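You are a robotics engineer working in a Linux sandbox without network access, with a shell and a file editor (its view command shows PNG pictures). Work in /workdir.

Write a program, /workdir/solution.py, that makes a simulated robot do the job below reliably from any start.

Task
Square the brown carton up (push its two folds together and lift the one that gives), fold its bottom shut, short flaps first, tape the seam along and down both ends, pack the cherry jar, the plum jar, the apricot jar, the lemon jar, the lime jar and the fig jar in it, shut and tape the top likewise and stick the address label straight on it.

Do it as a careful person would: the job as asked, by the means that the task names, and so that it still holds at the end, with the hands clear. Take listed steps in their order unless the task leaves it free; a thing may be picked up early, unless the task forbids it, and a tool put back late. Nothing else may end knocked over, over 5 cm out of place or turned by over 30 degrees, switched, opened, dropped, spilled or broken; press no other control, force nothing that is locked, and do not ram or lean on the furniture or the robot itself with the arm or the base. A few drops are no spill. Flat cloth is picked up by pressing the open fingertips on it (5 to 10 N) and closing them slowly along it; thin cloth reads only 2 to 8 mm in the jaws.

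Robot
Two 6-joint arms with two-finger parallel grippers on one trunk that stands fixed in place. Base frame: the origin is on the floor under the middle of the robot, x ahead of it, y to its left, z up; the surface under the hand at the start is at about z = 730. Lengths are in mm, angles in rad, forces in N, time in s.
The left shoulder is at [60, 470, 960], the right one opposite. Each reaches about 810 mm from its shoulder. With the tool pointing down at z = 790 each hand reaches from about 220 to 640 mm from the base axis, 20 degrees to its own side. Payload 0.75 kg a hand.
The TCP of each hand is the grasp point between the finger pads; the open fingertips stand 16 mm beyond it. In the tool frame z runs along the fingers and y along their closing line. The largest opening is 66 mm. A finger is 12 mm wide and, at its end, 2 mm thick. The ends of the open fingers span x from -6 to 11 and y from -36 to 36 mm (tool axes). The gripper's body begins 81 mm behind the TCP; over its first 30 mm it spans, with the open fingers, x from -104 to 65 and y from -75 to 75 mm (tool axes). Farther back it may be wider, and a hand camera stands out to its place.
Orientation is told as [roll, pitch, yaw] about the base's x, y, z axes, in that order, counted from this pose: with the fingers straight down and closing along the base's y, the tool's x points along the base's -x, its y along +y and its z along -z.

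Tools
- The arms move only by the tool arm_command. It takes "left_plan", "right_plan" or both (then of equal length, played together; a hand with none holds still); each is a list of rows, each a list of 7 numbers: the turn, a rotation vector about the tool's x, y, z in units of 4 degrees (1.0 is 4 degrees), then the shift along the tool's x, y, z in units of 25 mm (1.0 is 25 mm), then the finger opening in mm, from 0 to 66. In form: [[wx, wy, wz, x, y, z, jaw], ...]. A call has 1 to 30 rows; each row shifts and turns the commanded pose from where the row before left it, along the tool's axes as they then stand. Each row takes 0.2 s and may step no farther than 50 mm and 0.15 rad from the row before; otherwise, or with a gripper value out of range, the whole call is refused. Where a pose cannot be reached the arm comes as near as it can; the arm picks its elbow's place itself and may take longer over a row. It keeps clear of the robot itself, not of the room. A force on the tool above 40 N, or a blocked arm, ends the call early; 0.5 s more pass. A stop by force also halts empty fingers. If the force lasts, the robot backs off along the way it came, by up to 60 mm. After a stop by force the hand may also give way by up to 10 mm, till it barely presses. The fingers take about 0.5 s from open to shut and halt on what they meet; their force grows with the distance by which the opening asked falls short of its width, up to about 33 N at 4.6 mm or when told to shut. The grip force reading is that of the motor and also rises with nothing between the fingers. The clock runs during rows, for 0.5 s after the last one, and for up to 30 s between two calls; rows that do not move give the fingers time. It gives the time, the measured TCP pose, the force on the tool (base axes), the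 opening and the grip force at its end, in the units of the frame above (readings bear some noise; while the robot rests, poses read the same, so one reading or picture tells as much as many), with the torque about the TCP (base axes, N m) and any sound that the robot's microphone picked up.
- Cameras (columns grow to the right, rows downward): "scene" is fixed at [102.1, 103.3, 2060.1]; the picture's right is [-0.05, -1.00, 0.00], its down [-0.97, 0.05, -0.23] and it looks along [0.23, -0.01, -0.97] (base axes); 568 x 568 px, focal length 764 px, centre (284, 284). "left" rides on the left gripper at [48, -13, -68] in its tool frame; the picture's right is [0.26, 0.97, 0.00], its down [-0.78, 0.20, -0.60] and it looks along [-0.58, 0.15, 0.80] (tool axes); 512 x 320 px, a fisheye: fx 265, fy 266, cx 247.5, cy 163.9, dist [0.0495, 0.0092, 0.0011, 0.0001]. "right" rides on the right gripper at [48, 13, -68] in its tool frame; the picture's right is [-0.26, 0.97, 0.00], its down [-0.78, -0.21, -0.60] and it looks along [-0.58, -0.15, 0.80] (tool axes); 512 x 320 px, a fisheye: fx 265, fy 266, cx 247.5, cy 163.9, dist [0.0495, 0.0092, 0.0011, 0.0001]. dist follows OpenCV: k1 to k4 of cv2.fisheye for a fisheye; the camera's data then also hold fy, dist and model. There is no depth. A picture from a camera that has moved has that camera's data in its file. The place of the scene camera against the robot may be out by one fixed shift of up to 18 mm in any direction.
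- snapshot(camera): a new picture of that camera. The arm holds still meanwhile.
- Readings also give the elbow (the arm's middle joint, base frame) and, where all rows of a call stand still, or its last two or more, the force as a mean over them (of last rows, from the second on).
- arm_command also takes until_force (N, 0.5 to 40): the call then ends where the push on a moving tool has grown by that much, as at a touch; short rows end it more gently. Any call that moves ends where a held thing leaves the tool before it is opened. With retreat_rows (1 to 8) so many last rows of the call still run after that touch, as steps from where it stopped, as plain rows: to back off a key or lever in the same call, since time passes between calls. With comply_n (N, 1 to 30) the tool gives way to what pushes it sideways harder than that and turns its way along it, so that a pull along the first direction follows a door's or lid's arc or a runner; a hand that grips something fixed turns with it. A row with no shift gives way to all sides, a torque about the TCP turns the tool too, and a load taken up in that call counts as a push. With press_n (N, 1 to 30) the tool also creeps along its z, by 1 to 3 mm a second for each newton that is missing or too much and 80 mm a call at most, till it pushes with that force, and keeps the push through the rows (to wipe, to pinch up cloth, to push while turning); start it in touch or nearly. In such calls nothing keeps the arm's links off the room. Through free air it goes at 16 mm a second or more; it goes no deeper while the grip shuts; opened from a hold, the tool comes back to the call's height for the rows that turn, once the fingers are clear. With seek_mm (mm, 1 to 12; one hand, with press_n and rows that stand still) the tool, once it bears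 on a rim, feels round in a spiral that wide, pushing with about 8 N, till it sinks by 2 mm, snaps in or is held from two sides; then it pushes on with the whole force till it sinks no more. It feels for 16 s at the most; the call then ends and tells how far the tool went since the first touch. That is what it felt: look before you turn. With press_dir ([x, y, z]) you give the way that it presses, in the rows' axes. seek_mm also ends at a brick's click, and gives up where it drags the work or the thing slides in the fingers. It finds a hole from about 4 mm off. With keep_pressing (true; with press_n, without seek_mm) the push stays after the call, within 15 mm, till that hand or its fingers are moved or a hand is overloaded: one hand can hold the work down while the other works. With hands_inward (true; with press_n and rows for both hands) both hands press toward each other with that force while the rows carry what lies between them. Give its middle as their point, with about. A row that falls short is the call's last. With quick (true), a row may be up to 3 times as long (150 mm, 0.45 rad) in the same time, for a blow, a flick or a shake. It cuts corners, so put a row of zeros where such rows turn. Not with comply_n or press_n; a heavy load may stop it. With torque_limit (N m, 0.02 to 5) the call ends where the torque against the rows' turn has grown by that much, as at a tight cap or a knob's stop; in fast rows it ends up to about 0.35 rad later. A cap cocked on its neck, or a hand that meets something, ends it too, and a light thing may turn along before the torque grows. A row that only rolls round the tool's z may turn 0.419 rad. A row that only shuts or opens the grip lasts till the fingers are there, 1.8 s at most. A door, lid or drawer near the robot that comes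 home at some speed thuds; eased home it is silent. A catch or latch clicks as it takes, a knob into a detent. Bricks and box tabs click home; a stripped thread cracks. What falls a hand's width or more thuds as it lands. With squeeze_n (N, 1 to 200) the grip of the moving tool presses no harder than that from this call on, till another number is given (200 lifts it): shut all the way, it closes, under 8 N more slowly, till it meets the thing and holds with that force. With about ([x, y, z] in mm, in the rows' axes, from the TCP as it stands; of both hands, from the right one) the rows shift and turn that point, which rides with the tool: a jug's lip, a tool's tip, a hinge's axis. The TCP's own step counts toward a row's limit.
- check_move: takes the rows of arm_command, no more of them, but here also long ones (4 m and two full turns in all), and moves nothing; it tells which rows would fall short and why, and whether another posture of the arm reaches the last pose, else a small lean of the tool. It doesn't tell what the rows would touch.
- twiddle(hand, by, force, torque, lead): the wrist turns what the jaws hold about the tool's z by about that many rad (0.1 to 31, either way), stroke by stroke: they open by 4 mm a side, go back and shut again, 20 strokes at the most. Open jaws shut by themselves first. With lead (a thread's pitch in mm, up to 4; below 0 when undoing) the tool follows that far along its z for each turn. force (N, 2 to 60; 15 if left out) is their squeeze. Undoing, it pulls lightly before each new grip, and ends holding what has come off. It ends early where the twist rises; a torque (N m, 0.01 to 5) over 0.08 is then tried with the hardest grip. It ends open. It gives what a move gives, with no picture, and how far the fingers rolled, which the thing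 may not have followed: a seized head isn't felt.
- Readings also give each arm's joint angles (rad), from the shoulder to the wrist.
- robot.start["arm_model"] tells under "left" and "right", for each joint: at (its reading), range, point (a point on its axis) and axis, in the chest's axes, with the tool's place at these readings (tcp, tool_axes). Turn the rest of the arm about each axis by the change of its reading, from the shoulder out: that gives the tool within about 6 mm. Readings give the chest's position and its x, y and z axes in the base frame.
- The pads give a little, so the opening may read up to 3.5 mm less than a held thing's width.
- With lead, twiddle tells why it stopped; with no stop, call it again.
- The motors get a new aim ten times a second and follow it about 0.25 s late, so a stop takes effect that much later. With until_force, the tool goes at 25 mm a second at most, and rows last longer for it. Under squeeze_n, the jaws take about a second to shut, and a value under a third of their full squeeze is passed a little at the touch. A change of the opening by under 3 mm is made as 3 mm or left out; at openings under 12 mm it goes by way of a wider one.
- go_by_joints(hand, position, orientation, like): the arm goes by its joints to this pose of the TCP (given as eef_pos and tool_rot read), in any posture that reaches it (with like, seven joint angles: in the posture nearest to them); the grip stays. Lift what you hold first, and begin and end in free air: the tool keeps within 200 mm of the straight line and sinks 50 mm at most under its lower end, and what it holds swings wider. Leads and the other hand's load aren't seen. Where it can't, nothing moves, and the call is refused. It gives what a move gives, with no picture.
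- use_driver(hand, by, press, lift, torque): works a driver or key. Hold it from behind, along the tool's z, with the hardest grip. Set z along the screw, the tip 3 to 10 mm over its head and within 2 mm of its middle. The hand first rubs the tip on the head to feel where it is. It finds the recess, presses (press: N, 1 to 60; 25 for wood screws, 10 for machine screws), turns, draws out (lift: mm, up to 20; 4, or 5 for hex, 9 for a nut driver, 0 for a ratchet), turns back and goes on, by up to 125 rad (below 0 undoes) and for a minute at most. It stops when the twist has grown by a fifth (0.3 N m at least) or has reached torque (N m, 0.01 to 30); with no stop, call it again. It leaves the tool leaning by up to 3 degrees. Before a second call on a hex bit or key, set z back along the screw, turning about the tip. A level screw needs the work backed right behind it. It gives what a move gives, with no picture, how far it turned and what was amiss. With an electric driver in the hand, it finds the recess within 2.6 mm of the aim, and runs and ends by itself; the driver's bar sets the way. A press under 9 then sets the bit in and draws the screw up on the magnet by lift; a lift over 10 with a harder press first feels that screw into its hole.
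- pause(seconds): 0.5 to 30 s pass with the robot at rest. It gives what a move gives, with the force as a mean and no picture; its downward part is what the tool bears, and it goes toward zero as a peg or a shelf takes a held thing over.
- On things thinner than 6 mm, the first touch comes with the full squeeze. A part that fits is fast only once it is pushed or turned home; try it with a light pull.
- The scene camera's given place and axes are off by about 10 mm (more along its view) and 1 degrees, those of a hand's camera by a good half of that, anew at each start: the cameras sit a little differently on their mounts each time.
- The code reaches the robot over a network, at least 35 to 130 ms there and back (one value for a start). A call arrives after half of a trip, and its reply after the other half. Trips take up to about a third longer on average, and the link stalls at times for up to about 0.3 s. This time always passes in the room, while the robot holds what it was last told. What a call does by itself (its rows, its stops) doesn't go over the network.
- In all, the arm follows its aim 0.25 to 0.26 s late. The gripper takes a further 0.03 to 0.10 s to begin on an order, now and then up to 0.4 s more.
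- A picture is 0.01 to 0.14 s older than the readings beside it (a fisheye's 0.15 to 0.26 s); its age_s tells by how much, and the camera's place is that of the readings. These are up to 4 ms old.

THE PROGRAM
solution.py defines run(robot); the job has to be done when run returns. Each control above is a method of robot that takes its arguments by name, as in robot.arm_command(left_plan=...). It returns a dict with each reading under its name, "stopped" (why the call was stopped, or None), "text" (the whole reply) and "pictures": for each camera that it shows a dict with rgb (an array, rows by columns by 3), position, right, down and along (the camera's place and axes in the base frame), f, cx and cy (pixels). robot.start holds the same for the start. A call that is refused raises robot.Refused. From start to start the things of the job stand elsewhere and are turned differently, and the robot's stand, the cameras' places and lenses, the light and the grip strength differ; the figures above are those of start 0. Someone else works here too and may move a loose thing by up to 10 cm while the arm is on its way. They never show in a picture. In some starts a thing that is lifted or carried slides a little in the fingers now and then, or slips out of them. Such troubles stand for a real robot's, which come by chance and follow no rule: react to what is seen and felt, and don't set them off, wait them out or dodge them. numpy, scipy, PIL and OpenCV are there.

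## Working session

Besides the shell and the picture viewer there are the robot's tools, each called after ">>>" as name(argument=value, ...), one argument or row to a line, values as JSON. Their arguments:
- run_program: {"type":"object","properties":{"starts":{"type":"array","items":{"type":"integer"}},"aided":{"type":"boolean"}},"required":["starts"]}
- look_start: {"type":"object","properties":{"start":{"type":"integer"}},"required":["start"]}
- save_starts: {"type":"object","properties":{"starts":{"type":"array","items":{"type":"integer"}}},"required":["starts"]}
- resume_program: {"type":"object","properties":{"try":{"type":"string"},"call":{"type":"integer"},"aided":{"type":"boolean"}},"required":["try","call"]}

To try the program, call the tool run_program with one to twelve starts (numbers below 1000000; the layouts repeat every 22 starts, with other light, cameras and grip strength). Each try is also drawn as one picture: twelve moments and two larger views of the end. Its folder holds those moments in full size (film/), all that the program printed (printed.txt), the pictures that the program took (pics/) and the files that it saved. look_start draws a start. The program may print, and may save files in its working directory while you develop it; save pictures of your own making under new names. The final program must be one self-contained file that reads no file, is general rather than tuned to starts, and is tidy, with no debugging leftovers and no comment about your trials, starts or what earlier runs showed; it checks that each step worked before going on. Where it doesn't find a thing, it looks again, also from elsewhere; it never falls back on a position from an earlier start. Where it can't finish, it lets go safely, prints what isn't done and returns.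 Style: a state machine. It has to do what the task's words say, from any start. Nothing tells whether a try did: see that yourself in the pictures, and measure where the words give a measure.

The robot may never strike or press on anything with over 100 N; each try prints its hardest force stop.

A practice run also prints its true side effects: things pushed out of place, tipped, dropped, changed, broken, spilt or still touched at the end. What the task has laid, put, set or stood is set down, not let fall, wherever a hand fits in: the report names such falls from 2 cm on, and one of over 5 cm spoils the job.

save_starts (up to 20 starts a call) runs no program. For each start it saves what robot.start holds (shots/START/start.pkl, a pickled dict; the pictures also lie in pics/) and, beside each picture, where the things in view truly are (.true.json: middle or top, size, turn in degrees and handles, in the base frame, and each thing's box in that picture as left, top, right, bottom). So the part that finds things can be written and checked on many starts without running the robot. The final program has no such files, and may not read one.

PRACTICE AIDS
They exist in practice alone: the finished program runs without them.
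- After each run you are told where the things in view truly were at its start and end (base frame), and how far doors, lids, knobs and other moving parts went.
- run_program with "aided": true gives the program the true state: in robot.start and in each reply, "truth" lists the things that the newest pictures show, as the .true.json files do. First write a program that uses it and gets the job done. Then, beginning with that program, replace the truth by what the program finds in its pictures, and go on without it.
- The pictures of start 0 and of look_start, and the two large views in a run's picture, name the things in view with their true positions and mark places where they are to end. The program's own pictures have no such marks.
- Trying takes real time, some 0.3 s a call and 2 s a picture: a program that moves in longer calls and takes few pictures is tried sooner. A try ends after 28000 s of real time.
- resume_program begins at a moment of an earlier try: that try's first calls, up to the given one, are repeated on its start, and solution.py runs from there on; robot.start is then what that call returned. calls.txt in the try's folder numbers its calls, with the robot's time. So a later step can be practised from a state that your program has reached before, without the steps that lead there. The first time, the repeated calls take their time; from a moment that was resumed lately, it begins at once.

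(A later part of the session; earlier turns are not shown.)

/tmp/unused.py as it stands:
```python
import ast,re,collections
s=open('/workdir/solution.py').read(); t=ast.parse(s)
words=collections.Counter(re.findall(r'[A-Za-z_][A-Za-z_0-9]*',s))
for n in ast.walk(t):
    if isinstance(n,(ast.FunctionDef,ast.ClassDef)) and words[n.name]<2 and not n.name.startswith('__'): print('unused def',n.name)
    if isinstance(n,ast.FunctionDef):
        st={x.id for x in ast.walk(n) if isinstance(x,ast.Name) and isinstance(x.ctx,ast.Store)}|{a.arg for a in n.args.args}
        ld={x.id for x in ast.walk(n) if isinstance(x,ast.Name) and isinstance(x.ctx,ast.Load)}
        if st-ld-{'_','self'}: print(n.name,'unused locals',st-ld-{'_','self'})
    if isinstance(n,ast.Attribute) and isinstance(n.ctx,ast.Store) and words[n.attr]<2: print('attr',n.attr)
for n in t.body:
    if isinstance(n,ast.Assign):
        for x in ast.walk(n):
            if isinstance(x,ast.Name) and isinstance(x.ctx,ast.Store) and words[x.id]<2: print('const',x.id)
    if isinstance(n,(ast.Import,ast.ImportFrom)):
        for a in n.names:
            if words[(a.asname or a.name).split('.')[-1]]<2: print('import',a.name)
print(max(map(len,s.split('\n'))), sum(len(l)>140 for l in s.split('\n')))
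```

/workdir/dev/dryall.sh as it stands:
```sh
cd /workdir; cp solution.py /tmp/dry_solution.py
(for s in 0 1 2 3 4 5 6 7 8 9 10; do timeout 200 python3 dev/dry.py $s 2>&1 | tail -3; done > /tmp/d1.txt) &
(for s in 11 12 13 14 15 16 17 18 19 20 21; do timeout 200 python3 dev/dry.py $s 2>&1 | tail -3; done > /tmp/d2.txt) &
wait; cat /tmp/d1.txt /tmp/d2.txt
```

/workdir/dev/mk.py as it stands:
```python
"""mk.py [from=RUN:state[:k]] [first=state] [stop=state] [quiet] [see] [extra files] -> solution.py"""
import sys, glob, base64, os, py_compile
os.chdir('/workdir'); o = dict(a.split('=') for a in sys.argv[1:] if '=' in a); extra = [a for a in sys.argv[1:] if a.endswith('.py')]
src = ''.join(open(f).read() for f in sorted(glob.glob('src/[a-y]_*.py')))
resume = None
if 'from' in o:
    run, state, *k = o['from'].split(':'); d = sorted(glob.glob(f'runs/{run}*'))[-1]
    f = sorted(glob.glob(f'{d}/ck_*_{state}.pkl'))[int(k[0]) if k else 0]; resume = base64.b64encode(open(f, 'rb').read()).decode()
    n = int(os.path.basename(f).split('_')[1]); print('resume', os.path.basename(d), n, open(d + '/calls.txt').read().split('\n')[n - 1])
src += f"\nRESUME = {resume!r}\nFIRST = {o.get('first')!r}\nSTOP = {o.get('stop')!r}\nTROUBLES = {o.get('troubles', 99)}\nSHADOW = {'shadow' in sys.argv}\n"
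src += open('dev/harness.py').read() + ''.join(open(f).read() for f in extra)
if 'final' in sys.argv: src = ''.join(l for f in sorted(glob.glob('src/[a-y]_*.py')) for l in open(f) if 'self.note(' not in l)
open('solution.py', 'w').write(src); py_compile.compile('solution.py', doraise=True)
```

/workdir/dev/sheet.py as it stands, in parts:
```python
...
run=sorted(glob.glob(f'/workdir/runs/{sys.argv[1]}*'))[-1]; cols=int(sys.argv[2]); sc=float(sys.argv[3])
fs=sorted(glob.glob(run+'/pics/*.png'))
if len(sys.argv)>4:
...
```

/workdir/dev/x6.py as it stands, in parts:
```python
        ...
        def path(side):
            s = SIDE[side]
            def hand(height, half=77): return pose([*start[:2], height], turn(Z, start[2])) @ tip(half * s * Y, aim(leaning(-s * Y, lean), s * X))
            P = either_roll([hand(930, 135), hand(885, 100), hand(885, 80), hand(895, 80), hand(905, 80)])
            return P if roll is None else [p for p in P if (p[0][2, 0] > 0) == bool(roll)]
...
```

View /tmp/m.png

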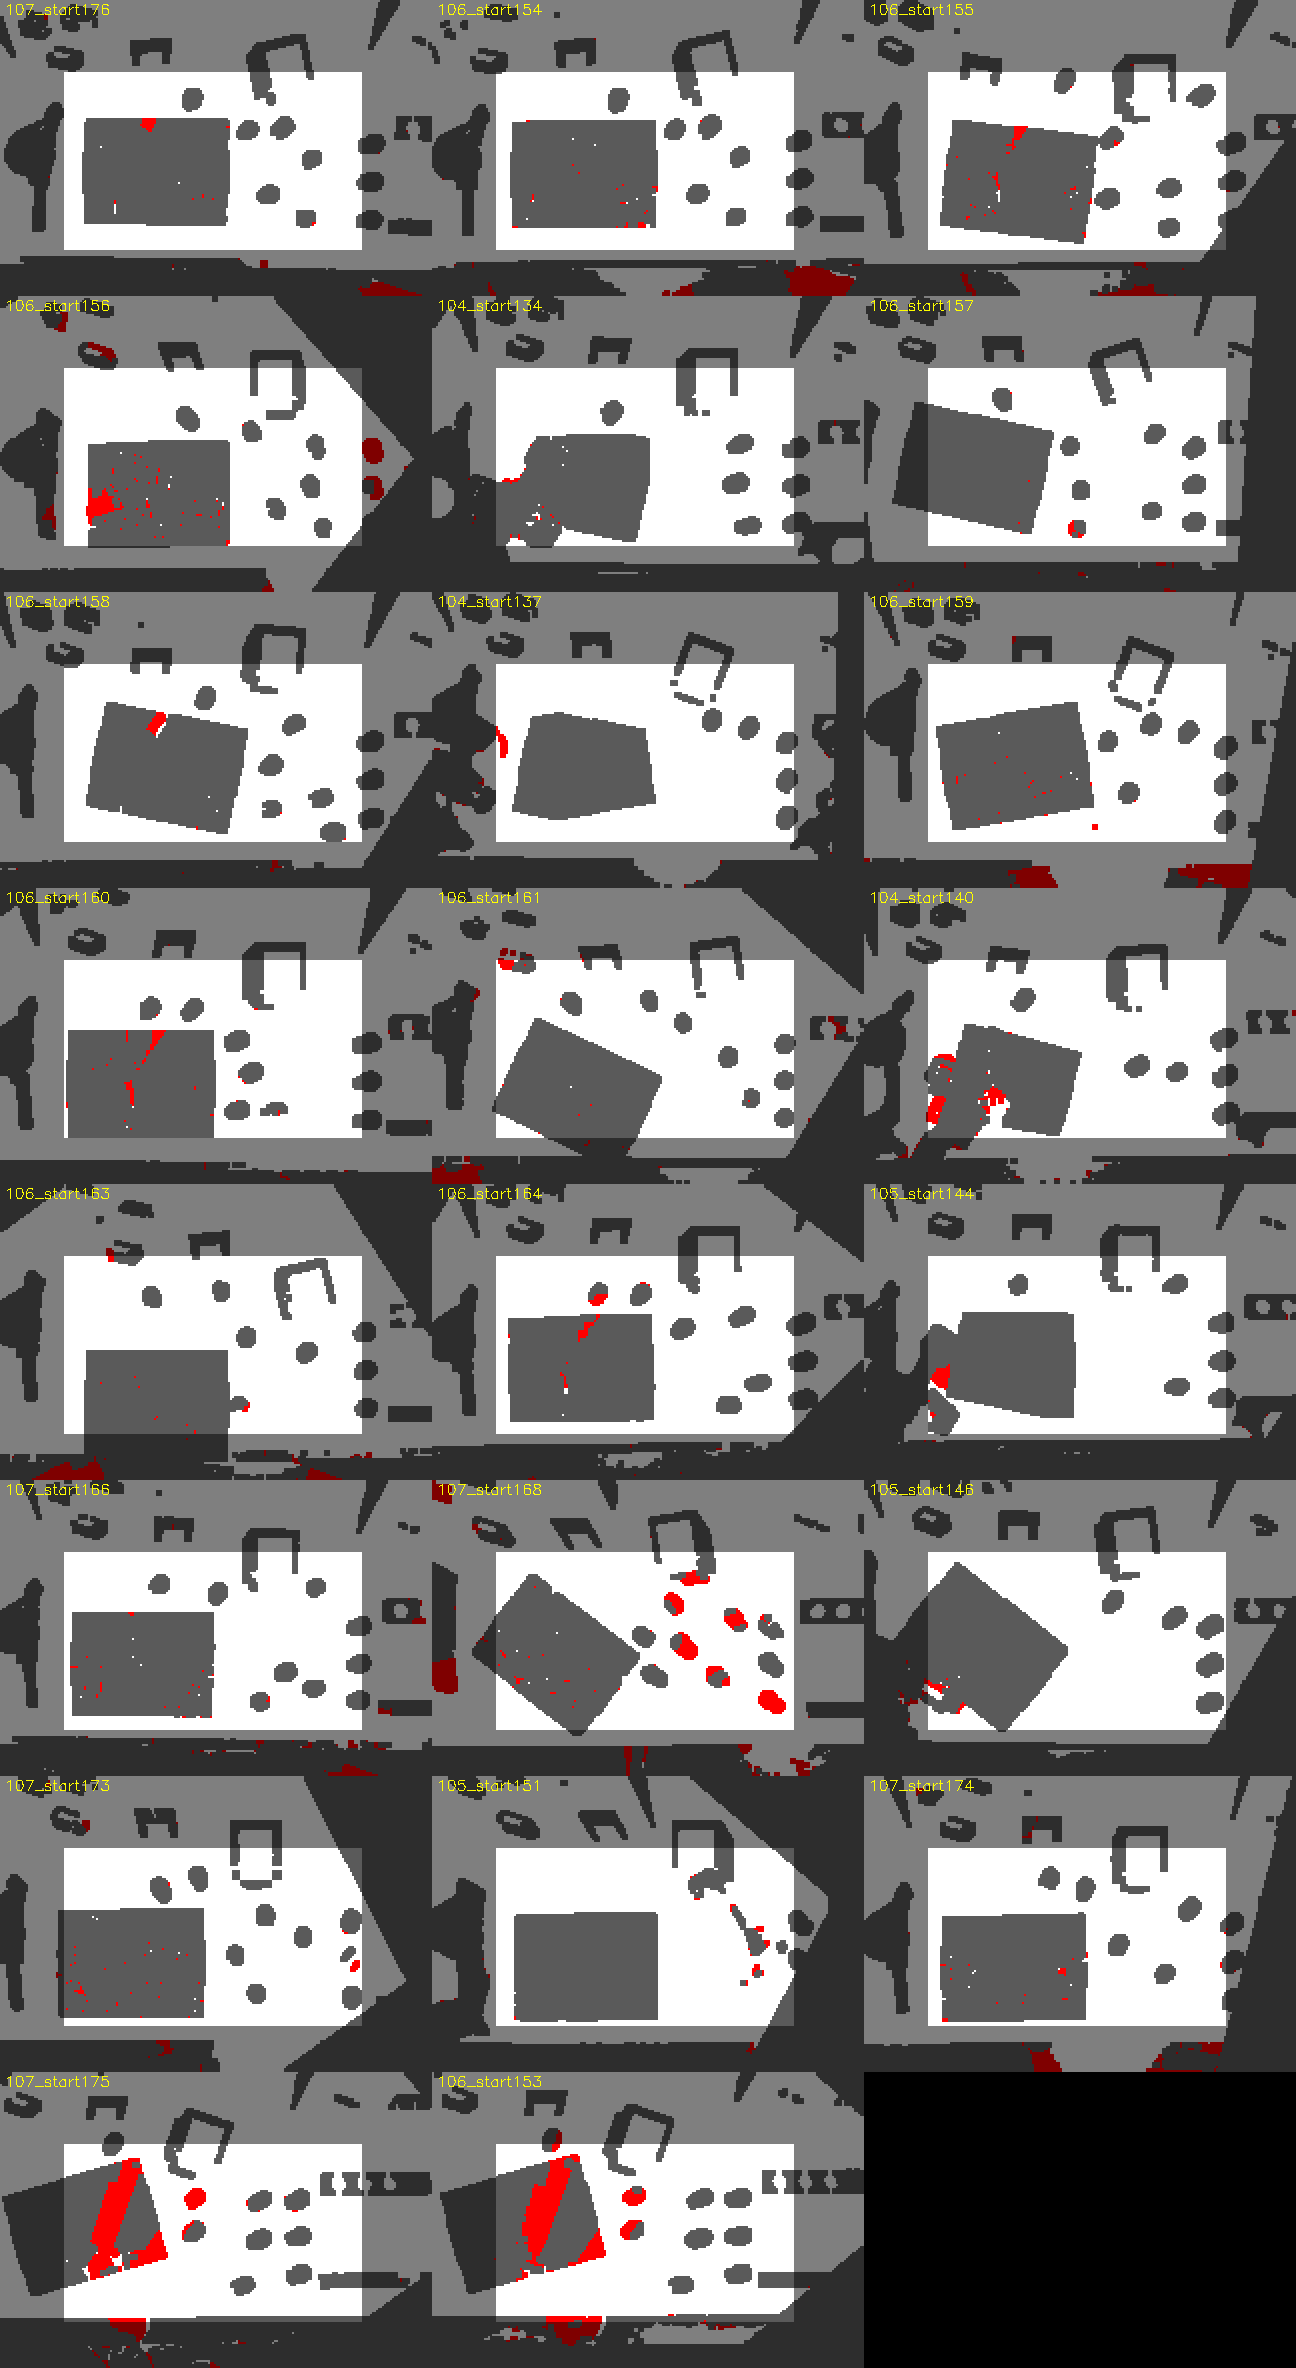

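```bash
cd /workdir; cat > /tmp/ver.py <<'EOF'
import sys, glob, os, cv2, numpy as np, json
rows=[]
def crop(d,n,cam,size=150):
    im=cv2.imread(f'{d}/pics/{n:03d}_{cam}.png'); im=im[0:230,130:400] if cam!='scene' else im
    im=cv2.resize(im,(int(size*im.shape[1]/im.shape[0]),size),interpolation=cv2.INTER_AREA); cv2.putText(im,f'{d[-3:]}:{n}',(2,11),0,0.4,(0,255,255),1); return im
for d in sys.argv[1:]:
    P=sorted((int(os.path.basename(f).split('_')[0]),os.path.basename(f).split('_')[1][:-4]) for f in glob.glob(d+'/pics/*.png'))
    trip=[i for i in range(len(P)-2) if [c for _,c in P[i:i+3]]==['left','right','scene'] and P[i][0]>35 and P[i+1][0]==P[i][0]+1]
    gaps=[(a,b) for a,b in zip(trip,trip[1:]) if sum(c=='left' for _,c in P[a+3:b])>=4 and P[b][0]-P[a][0]>55]
    bottom,top=gaps[0][1],gaps[-1][1]
    packed=max(b for a,b in zip(trip,trip[1:]) if b<top and [c for _,c in P[a+3:b]] in (['right','scene'],['left','scene']) and P[b][0]-P[a][0]>15)
    rows.append(np.hstack([crop(d,*P[i],size=200) for i in (bottom,bottom+1,packed+1,top,top+1,trip[-1],trip[-1]+1)]))
cv2.imwrite('/tmp/m.png',np.vstack(rows))
EOF
python3 /tmp/ver.py runs/107_start16[5-9] runs/107_start170; cp /tmp/m.png /tmp/m1.png; python3 /tmp/ver.py runs/107_start17[1-6]; python3 dev/mk.py troubles=0; (timeout 400 sh dev/dryall.sh > /tmp/dryall.txt 2>&1 &) ; sleep 2; python3 dev/mk.py final
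```

```text
(no output)
```

View /tmp/m1.png

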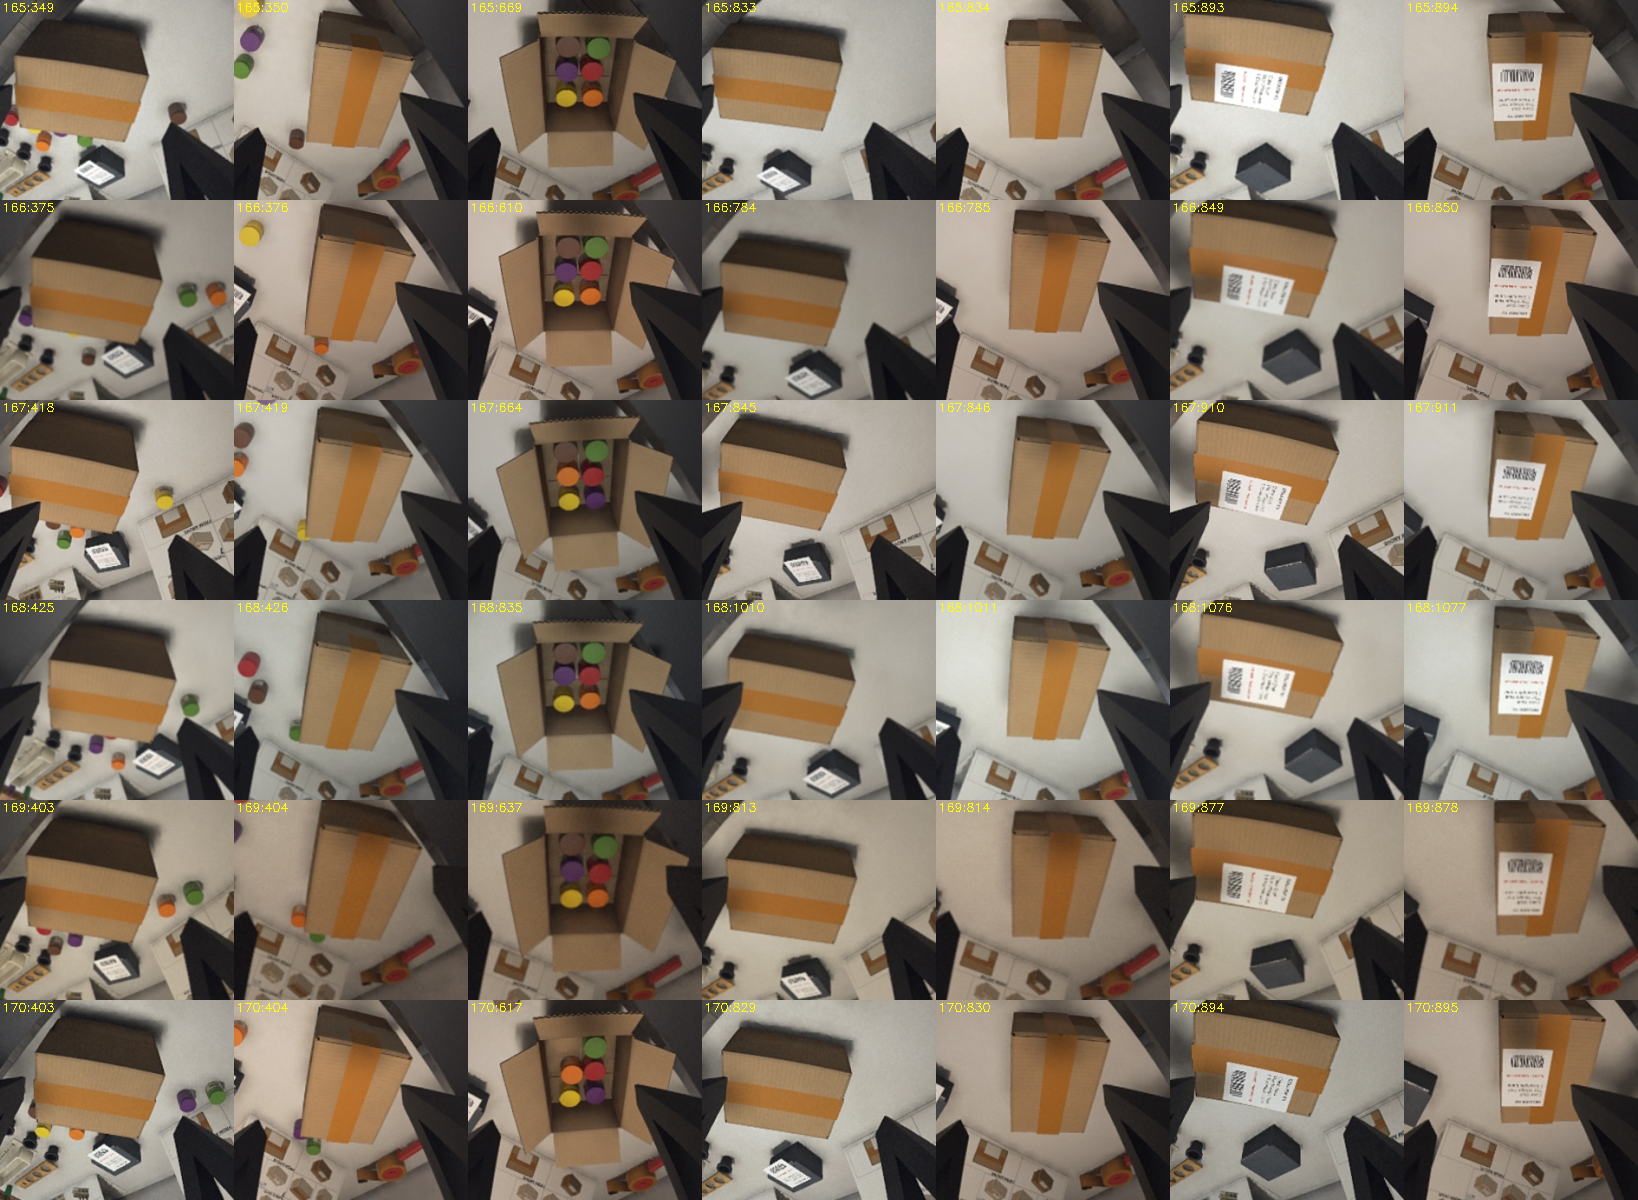

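View /tmp/m.png

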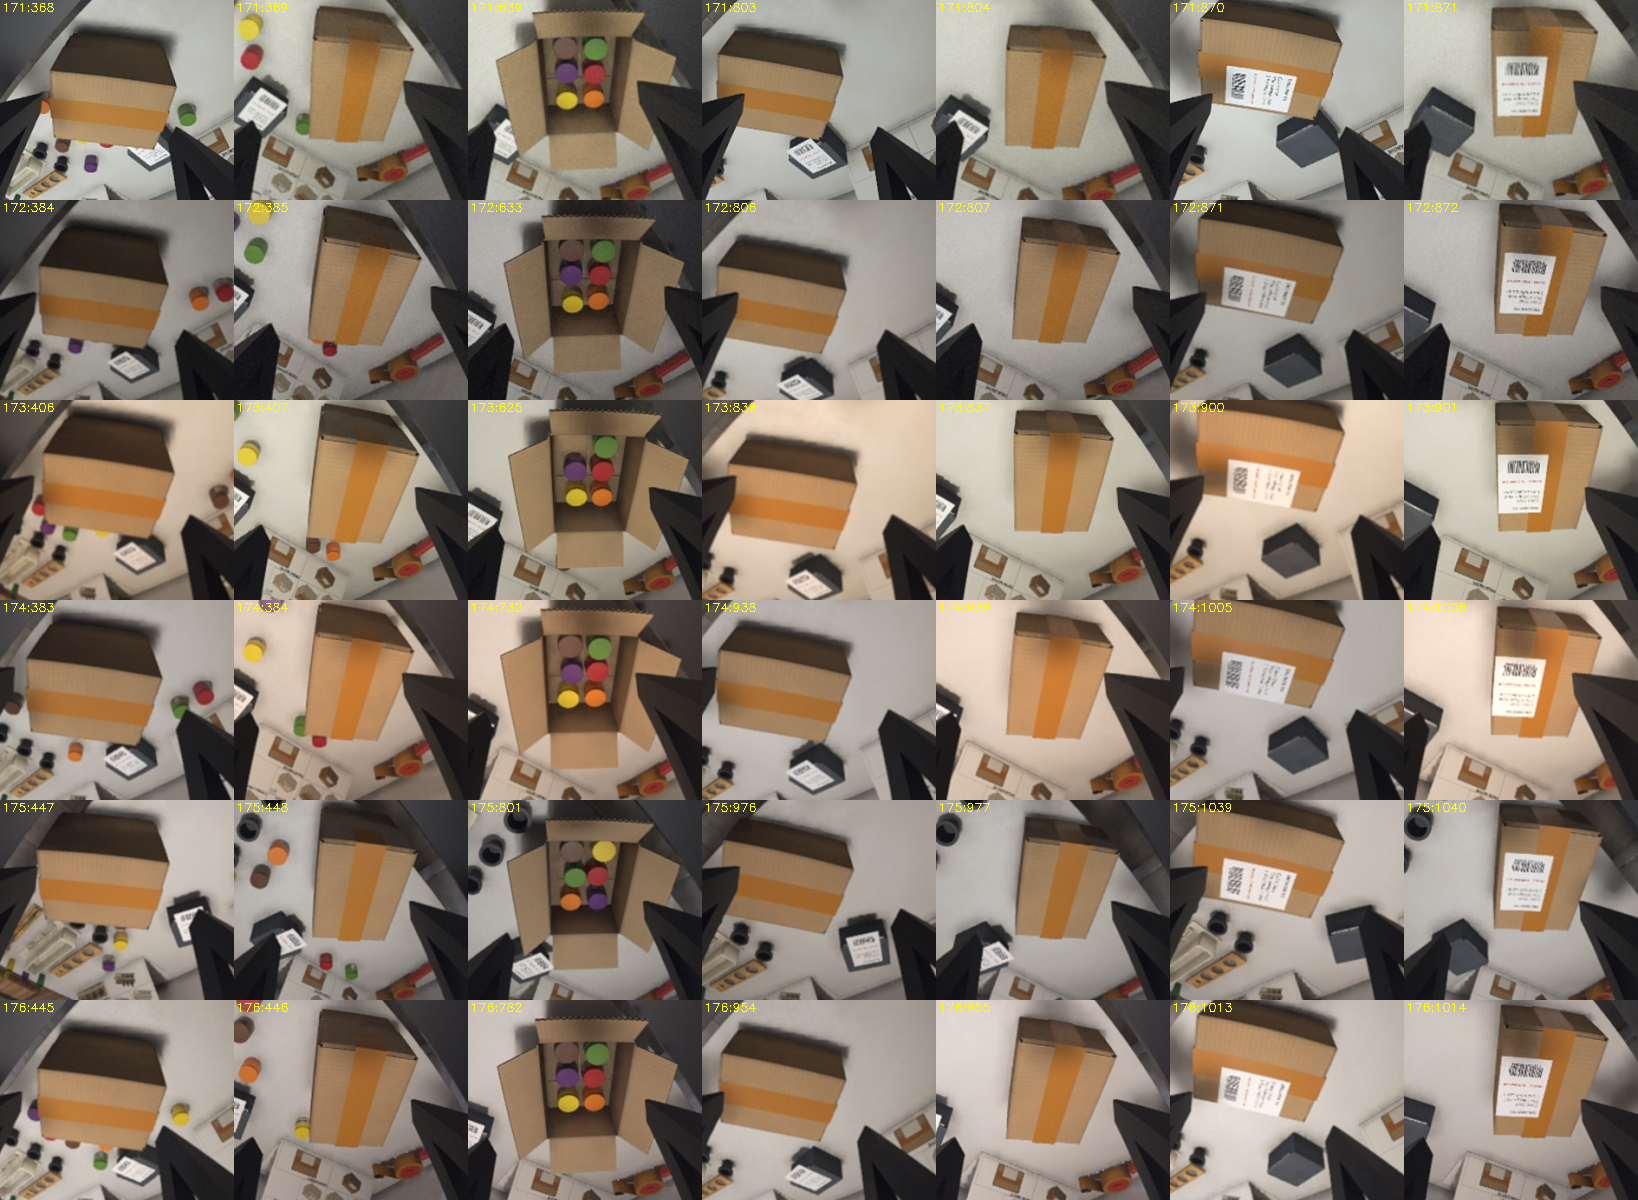

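```bash
cd /workdir; for s in 170 173; do ls runs/107_start$s/pics | grep "^6[0-9][0-9]_.*png" | tr '\n' ' '; echo; done; python3 - <<'EOF'
import cv2,glob,numpy as np
rows=[]
for s,lo in ((170,617),(173,625)):
    F=sorted(f for f in glob.glob(f'runs/107_start{s}/pics/[67][0-9][0-9]_right.png') if int(f.split('/')[-1][:3])>=lo)[:5]
    r=[]
    for f in F:
        im=cv2.resize(cv2.imread(f),None,fx=.65,fy=.65,interpolation=cv2.INTER_AREA); cv2.putText(im,f'{s}:'+f.split('/')[-1],(2,11),0,0.4,(0,255,255),1); r.append(im)
    rows.append(np.hstack(r))
cv2.imwrite('/tmp/m.png',np.vstack(rows))
EOF
sleep 45; cat /tmp/dryall.txt
```

```text
601_left.png 605_scene.png 616_left.png 617_right.png 619_scene.png 625_right.png 628_left.png 629_right.png 639_scene.png 652_left.png 653_right.png 655_scene.png 667_left.png 668_right.png 670_scene.png 680_left.png 681_right.png 683_scene.png 
600_right.png 602_scene.png 608_right.png 612_scene.png 624_left.png 625_right.png 627_scene.png 634_left.png 637_left.png 638_right.png 648_scene.png 661_left.png 662_right.png 664_scene.png 676_left.png 677_right.png 679_scene.png 689_left.png 690_right.png 692_scene.png 
```

View /tmp/m.png

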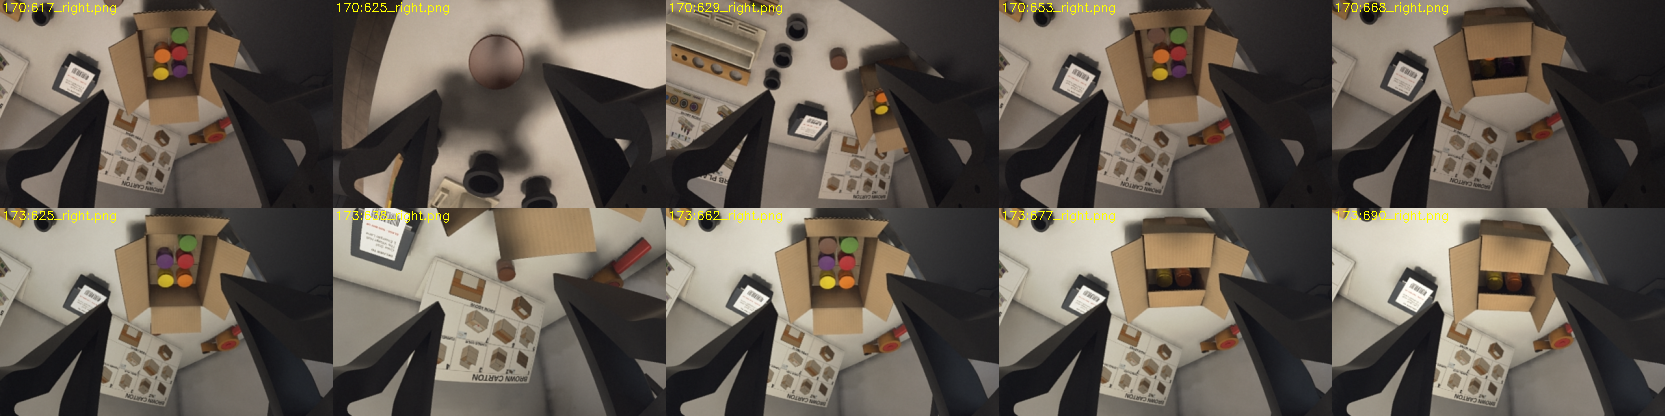

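```bash
cd /workdir; cat /tmp/dryall.txt | grep -v "^The carton"; grep -n "def way_to_pack" -A75 src/f_job.py; for s in 175 176; do ls runs/107_start$s/pics | grep "^[5-7][0-9][0-9]_.*png" | sed 's/.png//' | tr '\n' ' '; echo; done; ls runs/107_start167/pics | grep "^[01][0-9][0-9]_.*png" | sed 's/.png//' | tr '\n' ' '
```

```text
987:    def way_to_pack(self, name, lid, carton, slots, least=0.15):
988-        """A hand and one of the places in the carton for a jar that stands there, or None."""
989-        for lean in sorted({slot[-1] for slot in slots}, key=abs):
990-            paths = jar_paths(lid, lean, self.obstacles(name, carton))
991-            for side in (side for side in ('right', 'left') if self.rig.can(side, paths, least)):
992-                for slot in slots:
993-                    if slot[-1] == lean and self.rig.can(side, slot_paths(carton, side, slot), min(least, 0.08)):
994-                        return side, slot
995-        return None
996-
997-    def pack(self):
998-        """Pack the next jar that can be had, if need be by way of a handier spot."""
999-        self.follow_jars()
1000-        carton = self.carton
1001-        free = [slot for slot in SLOTS if all(np.linalg.norm(p[:2] - slot[:2]) > 45 for p in self.packed.values())]
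1002-        for least, name in product((0.15, 0.05), sorted(self.jars, key=JARS.index)):
1003-            way = self.way_to_pack(name, self.jars[name], carton, free, least)
1004-            if way:
1005-                side, slot = way
1006-                if self.take_jar(name, side, slot[-1]):
1007-                    if not self.overlook(carton).stands_at(carton.values, 12, 6):
1008-                        raise Trouble('the carton has moved')
1009-                    self.set_jar(side, *self.rig.begin(**{side: slot_paths(carton, side, slot)}), jaw=55)
1010-                    self.packed[name] = vec(*slot[:2], LID_LEVEL + slot[2] - carton.rim)
1011-                    del self.jars[name]
1012-            if way or self.move_jar(name, lambda spot: self.way_to_pack(name, spot, carton, free, least)):
1013-                self.look(carton, *carton.hinges)
1014-                return self.next_state()
1015-        return 'uncover'
1016-
1017-    def drag_away(self, name, takeable):
1018-        """Drag the open carton to where the named jar can be taken from among the blocks. Gives the next state, or None."""
1019-        shifts = sorted(product((0, -20, 40), (0, 45, -40, 85, 125, 165), (0, -25, 25)),
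1020-                        key=lambda shift: np.linalg.norm(np.multiply(shift, (1, 1, 3))))
1021-        for place in np.add(PACK_PLACE, shifts[1:]) if self.seams == 1 else ():
1022-            if not any(near_place(p, *np.linspace(self.carton.values[:3], place, 3)[1:], room=35) for p in self.jars.values()):
1023-                state = takeable(self.obstacles(name, self.carton.moved(place, slack=10))) and self.drag(self.carton.moved(place))
1024-                if state:
1025-                    return state
1026-        return None
1027-
1028-    def uncover(self):
1029-        for name, lid in self.jars.items():
1030-            state = self.drag_away(name, lambda blocks: self.holds(lid, blocks))
1031-            if state:
1032-                return state
1033-        raise Trouble('the jars that are left are out of reach')
1034-
1035-    # ------------------------------------------------------------ the label
1036-
1037-    @property
1038-    def label_place(self):
1039-        """Where the label belongs: lengthwise on the right-hand long flap."""
1040-        return self.carton.T @ pose([0, -34, 1])
1041-
1042-    def label_ways(self):
1043-        """The ways to take the label and lay it on: how well the arm follows, the hand, and its hold."""
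1044-        blocks, ways = [self.carton.parts[0], feeder_blocks(self.label)[0], LEAFLET], []
1045-        for side in SIDE:
1046-            for hold in label_holds(side):
1047-                peel, lay = peel_path(self.label, hold), lay_path(side, self.label_place, hold)
1048-                if is_clear(peel, blocks, HAND_BALLS[2:]) and is_clear(lay, blocks[:1], HAND_BALLS[4:]):
1049-                    ways.append((min(self.rig.best(side, peel), self.rig.best(side, lay)), side, hold))
1050-        return ways
1051-
1052-    def fetch_label(self):
1053-        rig = self.rig
1054-        self.find_label()
1055-        traced = [trace_label(picture, self.label) for picture in rig.peek(self.label[:3, 3], 260)]
1056-        closer = [label for label in traced if label is not None]
1057-        self.label = blend(closer[0], closer[-1], 0.5) if closer else self.label
1058-        self.note(f'label {len(closer)}', self.label)
1059-        _, side, hold = max(self.label_ways(), key=lambda way: way[0])
1060-        rig.park(other(side))
1061-        path, = rig.begin(24, **{side: [peel_path(self.label, hold)]})
1062-        rig.move(**{side: path[1]}, mm=20)
501_scene 513_left 514_right 516_scene 528_left 529_right 531_scene 536_left 549_left 550_right 552_scene 559_left 563_scene 575_left 576_right 578_scene 585_right 589_scene 603_left 604_right 606_scene 611_right 614_left 615_right 637_left 638_right 640_scene 646_right 657_left 658_right 660_scene 663_left 664_right 666_scene 669_right 672_left 673_right 675_scene 681_right 694_left 695_right 697_scene 703_right 707_scene 720_left 721_right 723_scene 729_right 733_scene 746_left 747_right 749_scene 756_left 760_scene 773_left 774_right 776_scene 783_right 787_scene 
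500_scene 512_left 513_right 515_scene 526_left 527_right 529_scene 536_right 540_scene 553_left 554_right 556_scene 561_right 574_left 575_right 577_scene 584_right 594_left 595_right 597_scene 600_left 601_right 603_scene 606_right 609_left 610_right 612_scene 617_right 631_left 632_right 634_scene 641_right 645_scene 656_left 657_right 659_scene 664_right 668_scene 680_left 681_right 683_scene 690_left 702_left 703_right 705_scene 712_left 716_scene 732_left 733_right 735_scene 742_right 746_scene 758_left 759_right 761_scene 766_right 770_scene 781_left 782_right 784_scene 796_left 797_right 799_scene 
000_left 000_right 000_scene 003_scene 007_left 008_right 009_scene 012_left 013_right 014_scene 017_left 018_right 019_scene 023_left 024_right 025_scene 029_left 030_right 031_scene 036_left 037_right 039_scene 040_scene 047_right 061_scene 065_right 083_scene 091_right 106_scene 114_left 128_scene 146_left 147_right 151_scene 164_left 165_right 167_scene 198_left 199_right 
```

```bash
cd /workdir; python3 - <<'EOF'
import cv2,glob,numpy as np
L=[(167,'128_scene'),(167,'146_left'),(167,'147_right'),(167,'151_scene'),(175,'604_right'),(175,'611_right'),(175,'615_right'),(175,'638_right'),(175,'646_right'),(175,'658_right'),(175,'669_right'),(175,'681_right'),(176,'561_right'),(176,'575_right'),(176,'584_right'),(176,'595_right'),(176,'601_right'),(176,'606_right'),(176,'610_right'),(176,'617_right')]
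ims=[]
for s,n in L:
    im=cv2.imread(f'runs/107_start{s}/pics/{n}.png')
    if 'scene' in n: im=im[60:380,28:540]
    im=cv2.resize(im,None,fx=.75,fy=.75,interpolation=cv2.INTER_AREA); cv2.putText(im,f'{s}:'+n,(2,11),0,0.4,(0,255,255),1); ims.append(im)
cv2.imwrite('/tmp/m.png',np.vstack([np.hstack(ims[i:i+4]) for i in range(0,20,4)]))
EOF
sed -n 128,146p runs/107_start167/calls.txt | tr '\n' ';'; cat /tmp/dryall.txt | grep -v "^The carton"
```

```text
128 166.1 s go_by_joints;129 166.2 s snapshot;130 170.8 s arm_command;131 171.6 s arm_command;132 172.3 s arm_command;133 173.1 s arm_command;134 174.3 s arm_command;135 175.2 s arm_command;136 178.4 s arm_command;137 179.6 s arm_command;138 184.1 s arm_command;139 185.1 s pause;140 185.2 s snapshot;141 185.2 s snapshot;142 187.4 s arm_command;143 187.5 s snapshot;144 191.2 s arm_command;145 192.0 s arm_command;146 192.8 s arm_command;
```

View /tmp/m.png

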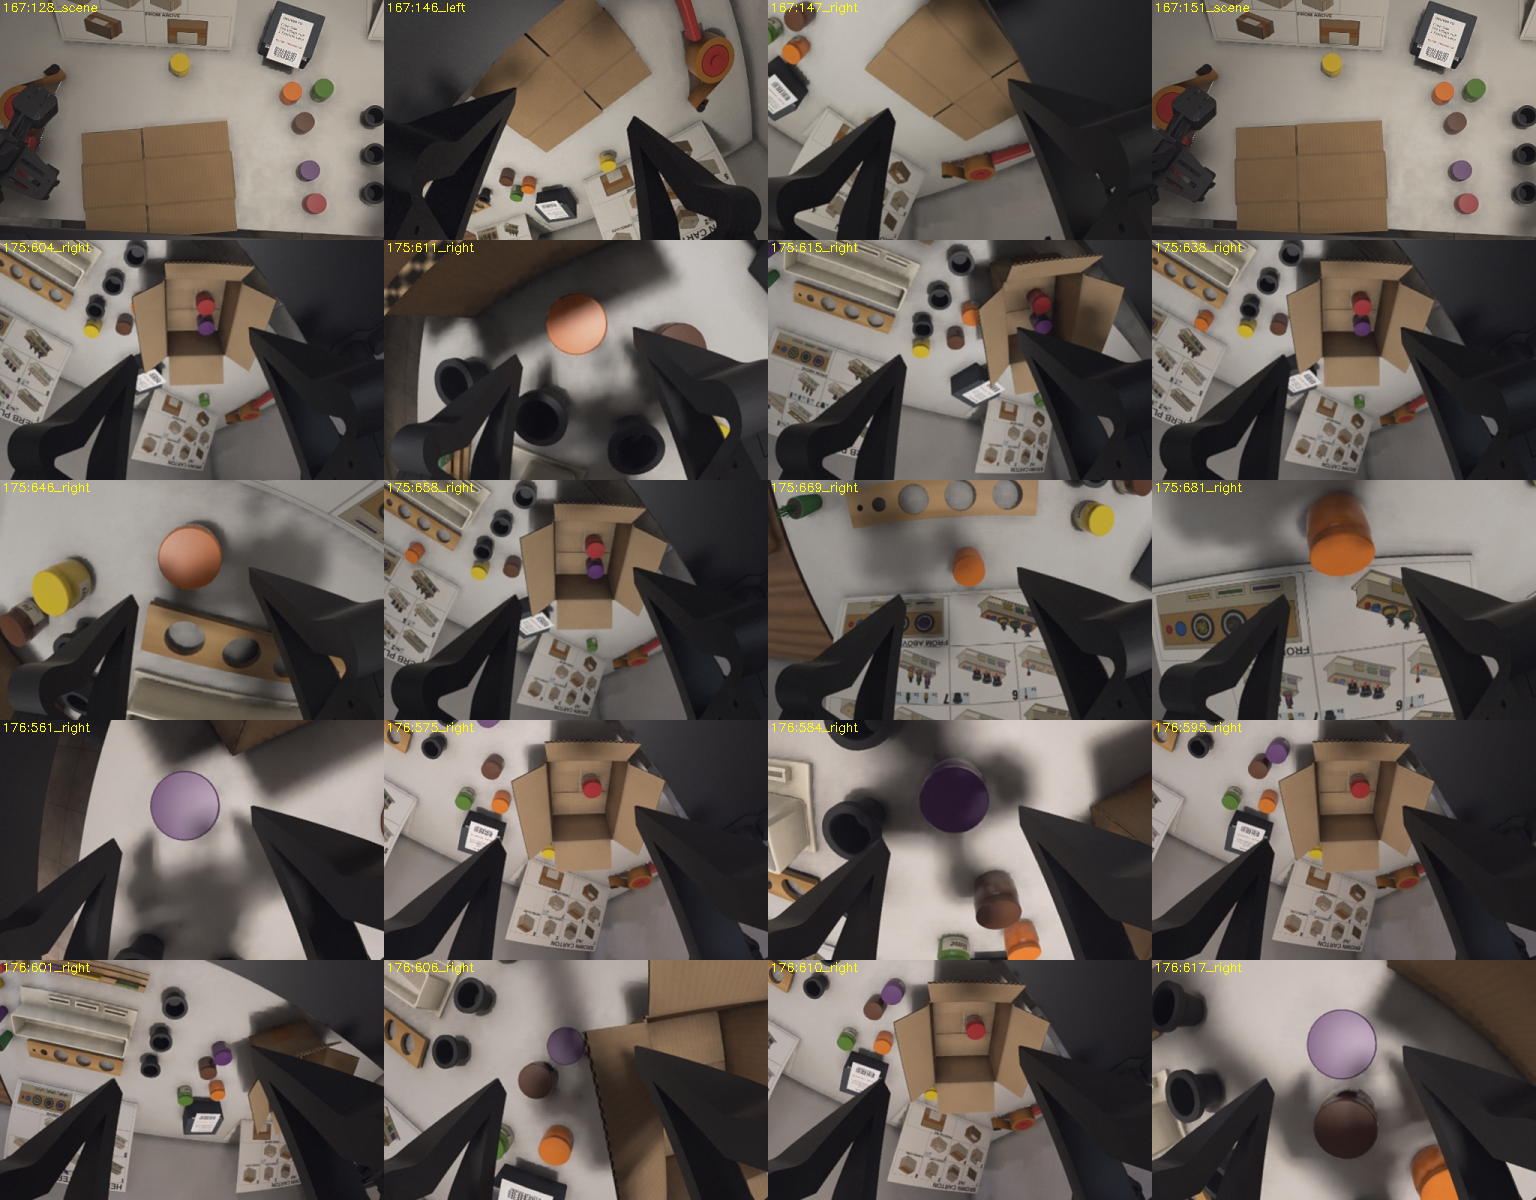

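```bash
cd /workdir; for i in $(seq 100); do [ -s /tmp/dryall.txt ] && break; sleep 2; done; grep -c "^The carton is packed" /tmp/dryall.txt; grep -v "^The carton\|check_label" /tmp/dryall.txt; python3 dev/mk.py final; python3 /tmp/unused.py; diff /tmp/final_107.py solution.py; cp solution.py /tmp/final_108.py; cp -r src /tmp/src_108
```

```text
22
unused def run
bent unused locals {'hinge'}
140 0
356c356
<         picture.angles = None if camera == 'scene' else self[camera].angles
---
>         picture.angles = {side: arm.angles for side, arm in self.arms.items()}
365c365
<             picture.T = forward(arm.side, picture.angles + arm.offset) @ MOUNT[arm.side] @ arm.mount
---
>             picture.T = forward(arm.side, picture.angles[arm.side] + arm.offset) @ MOUNT[arm.side] @ arm.mount
579c579
<     """The picture as it lies on the table: its colours, where they are as pale as the table, and the points."""
---
>     """The picture as it lies on the table: its colours, where the pale table shows, and the points. An arm may look just as pale."""
581c581
<     return colours, shown & (colours.min(2) > 0.5) & (np.ptp(colours, axis=2) < 0.14), points
---
>     return colours, shown & ~behind_arms(picture, points) & (colours.min(2) > 0.5) & (np.ptp(colours, axis=2) < 0.14), points
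783a784,795
> 
> 
> def behind_arms(picture, points):
>     """Which of the points the arms hid from the scene camera when it took the picture."""
>     eye, hidden = picture.T[:3, 3], np.zeros(points.shape[:-1], bool)
>     sights = (points - eye) / np.linalg.norm(points - eye, axis=-1, keepdims=True)
>     for side, q in picture.angles.items():
>         _, start, elbow, wrist, *_ = chain(side, q)[1]
>         links = [(centre, 38) for end in (start, wrist) for centre in np.linspace(elbow, end, 9)]
>         for centre, radius in (*zip(*arm_balls(side, q)), *links):
>             hidden |= np.linalg.norm(np.cross(sights, centre - eye), axis=-1) < radius
>     return hidden
```

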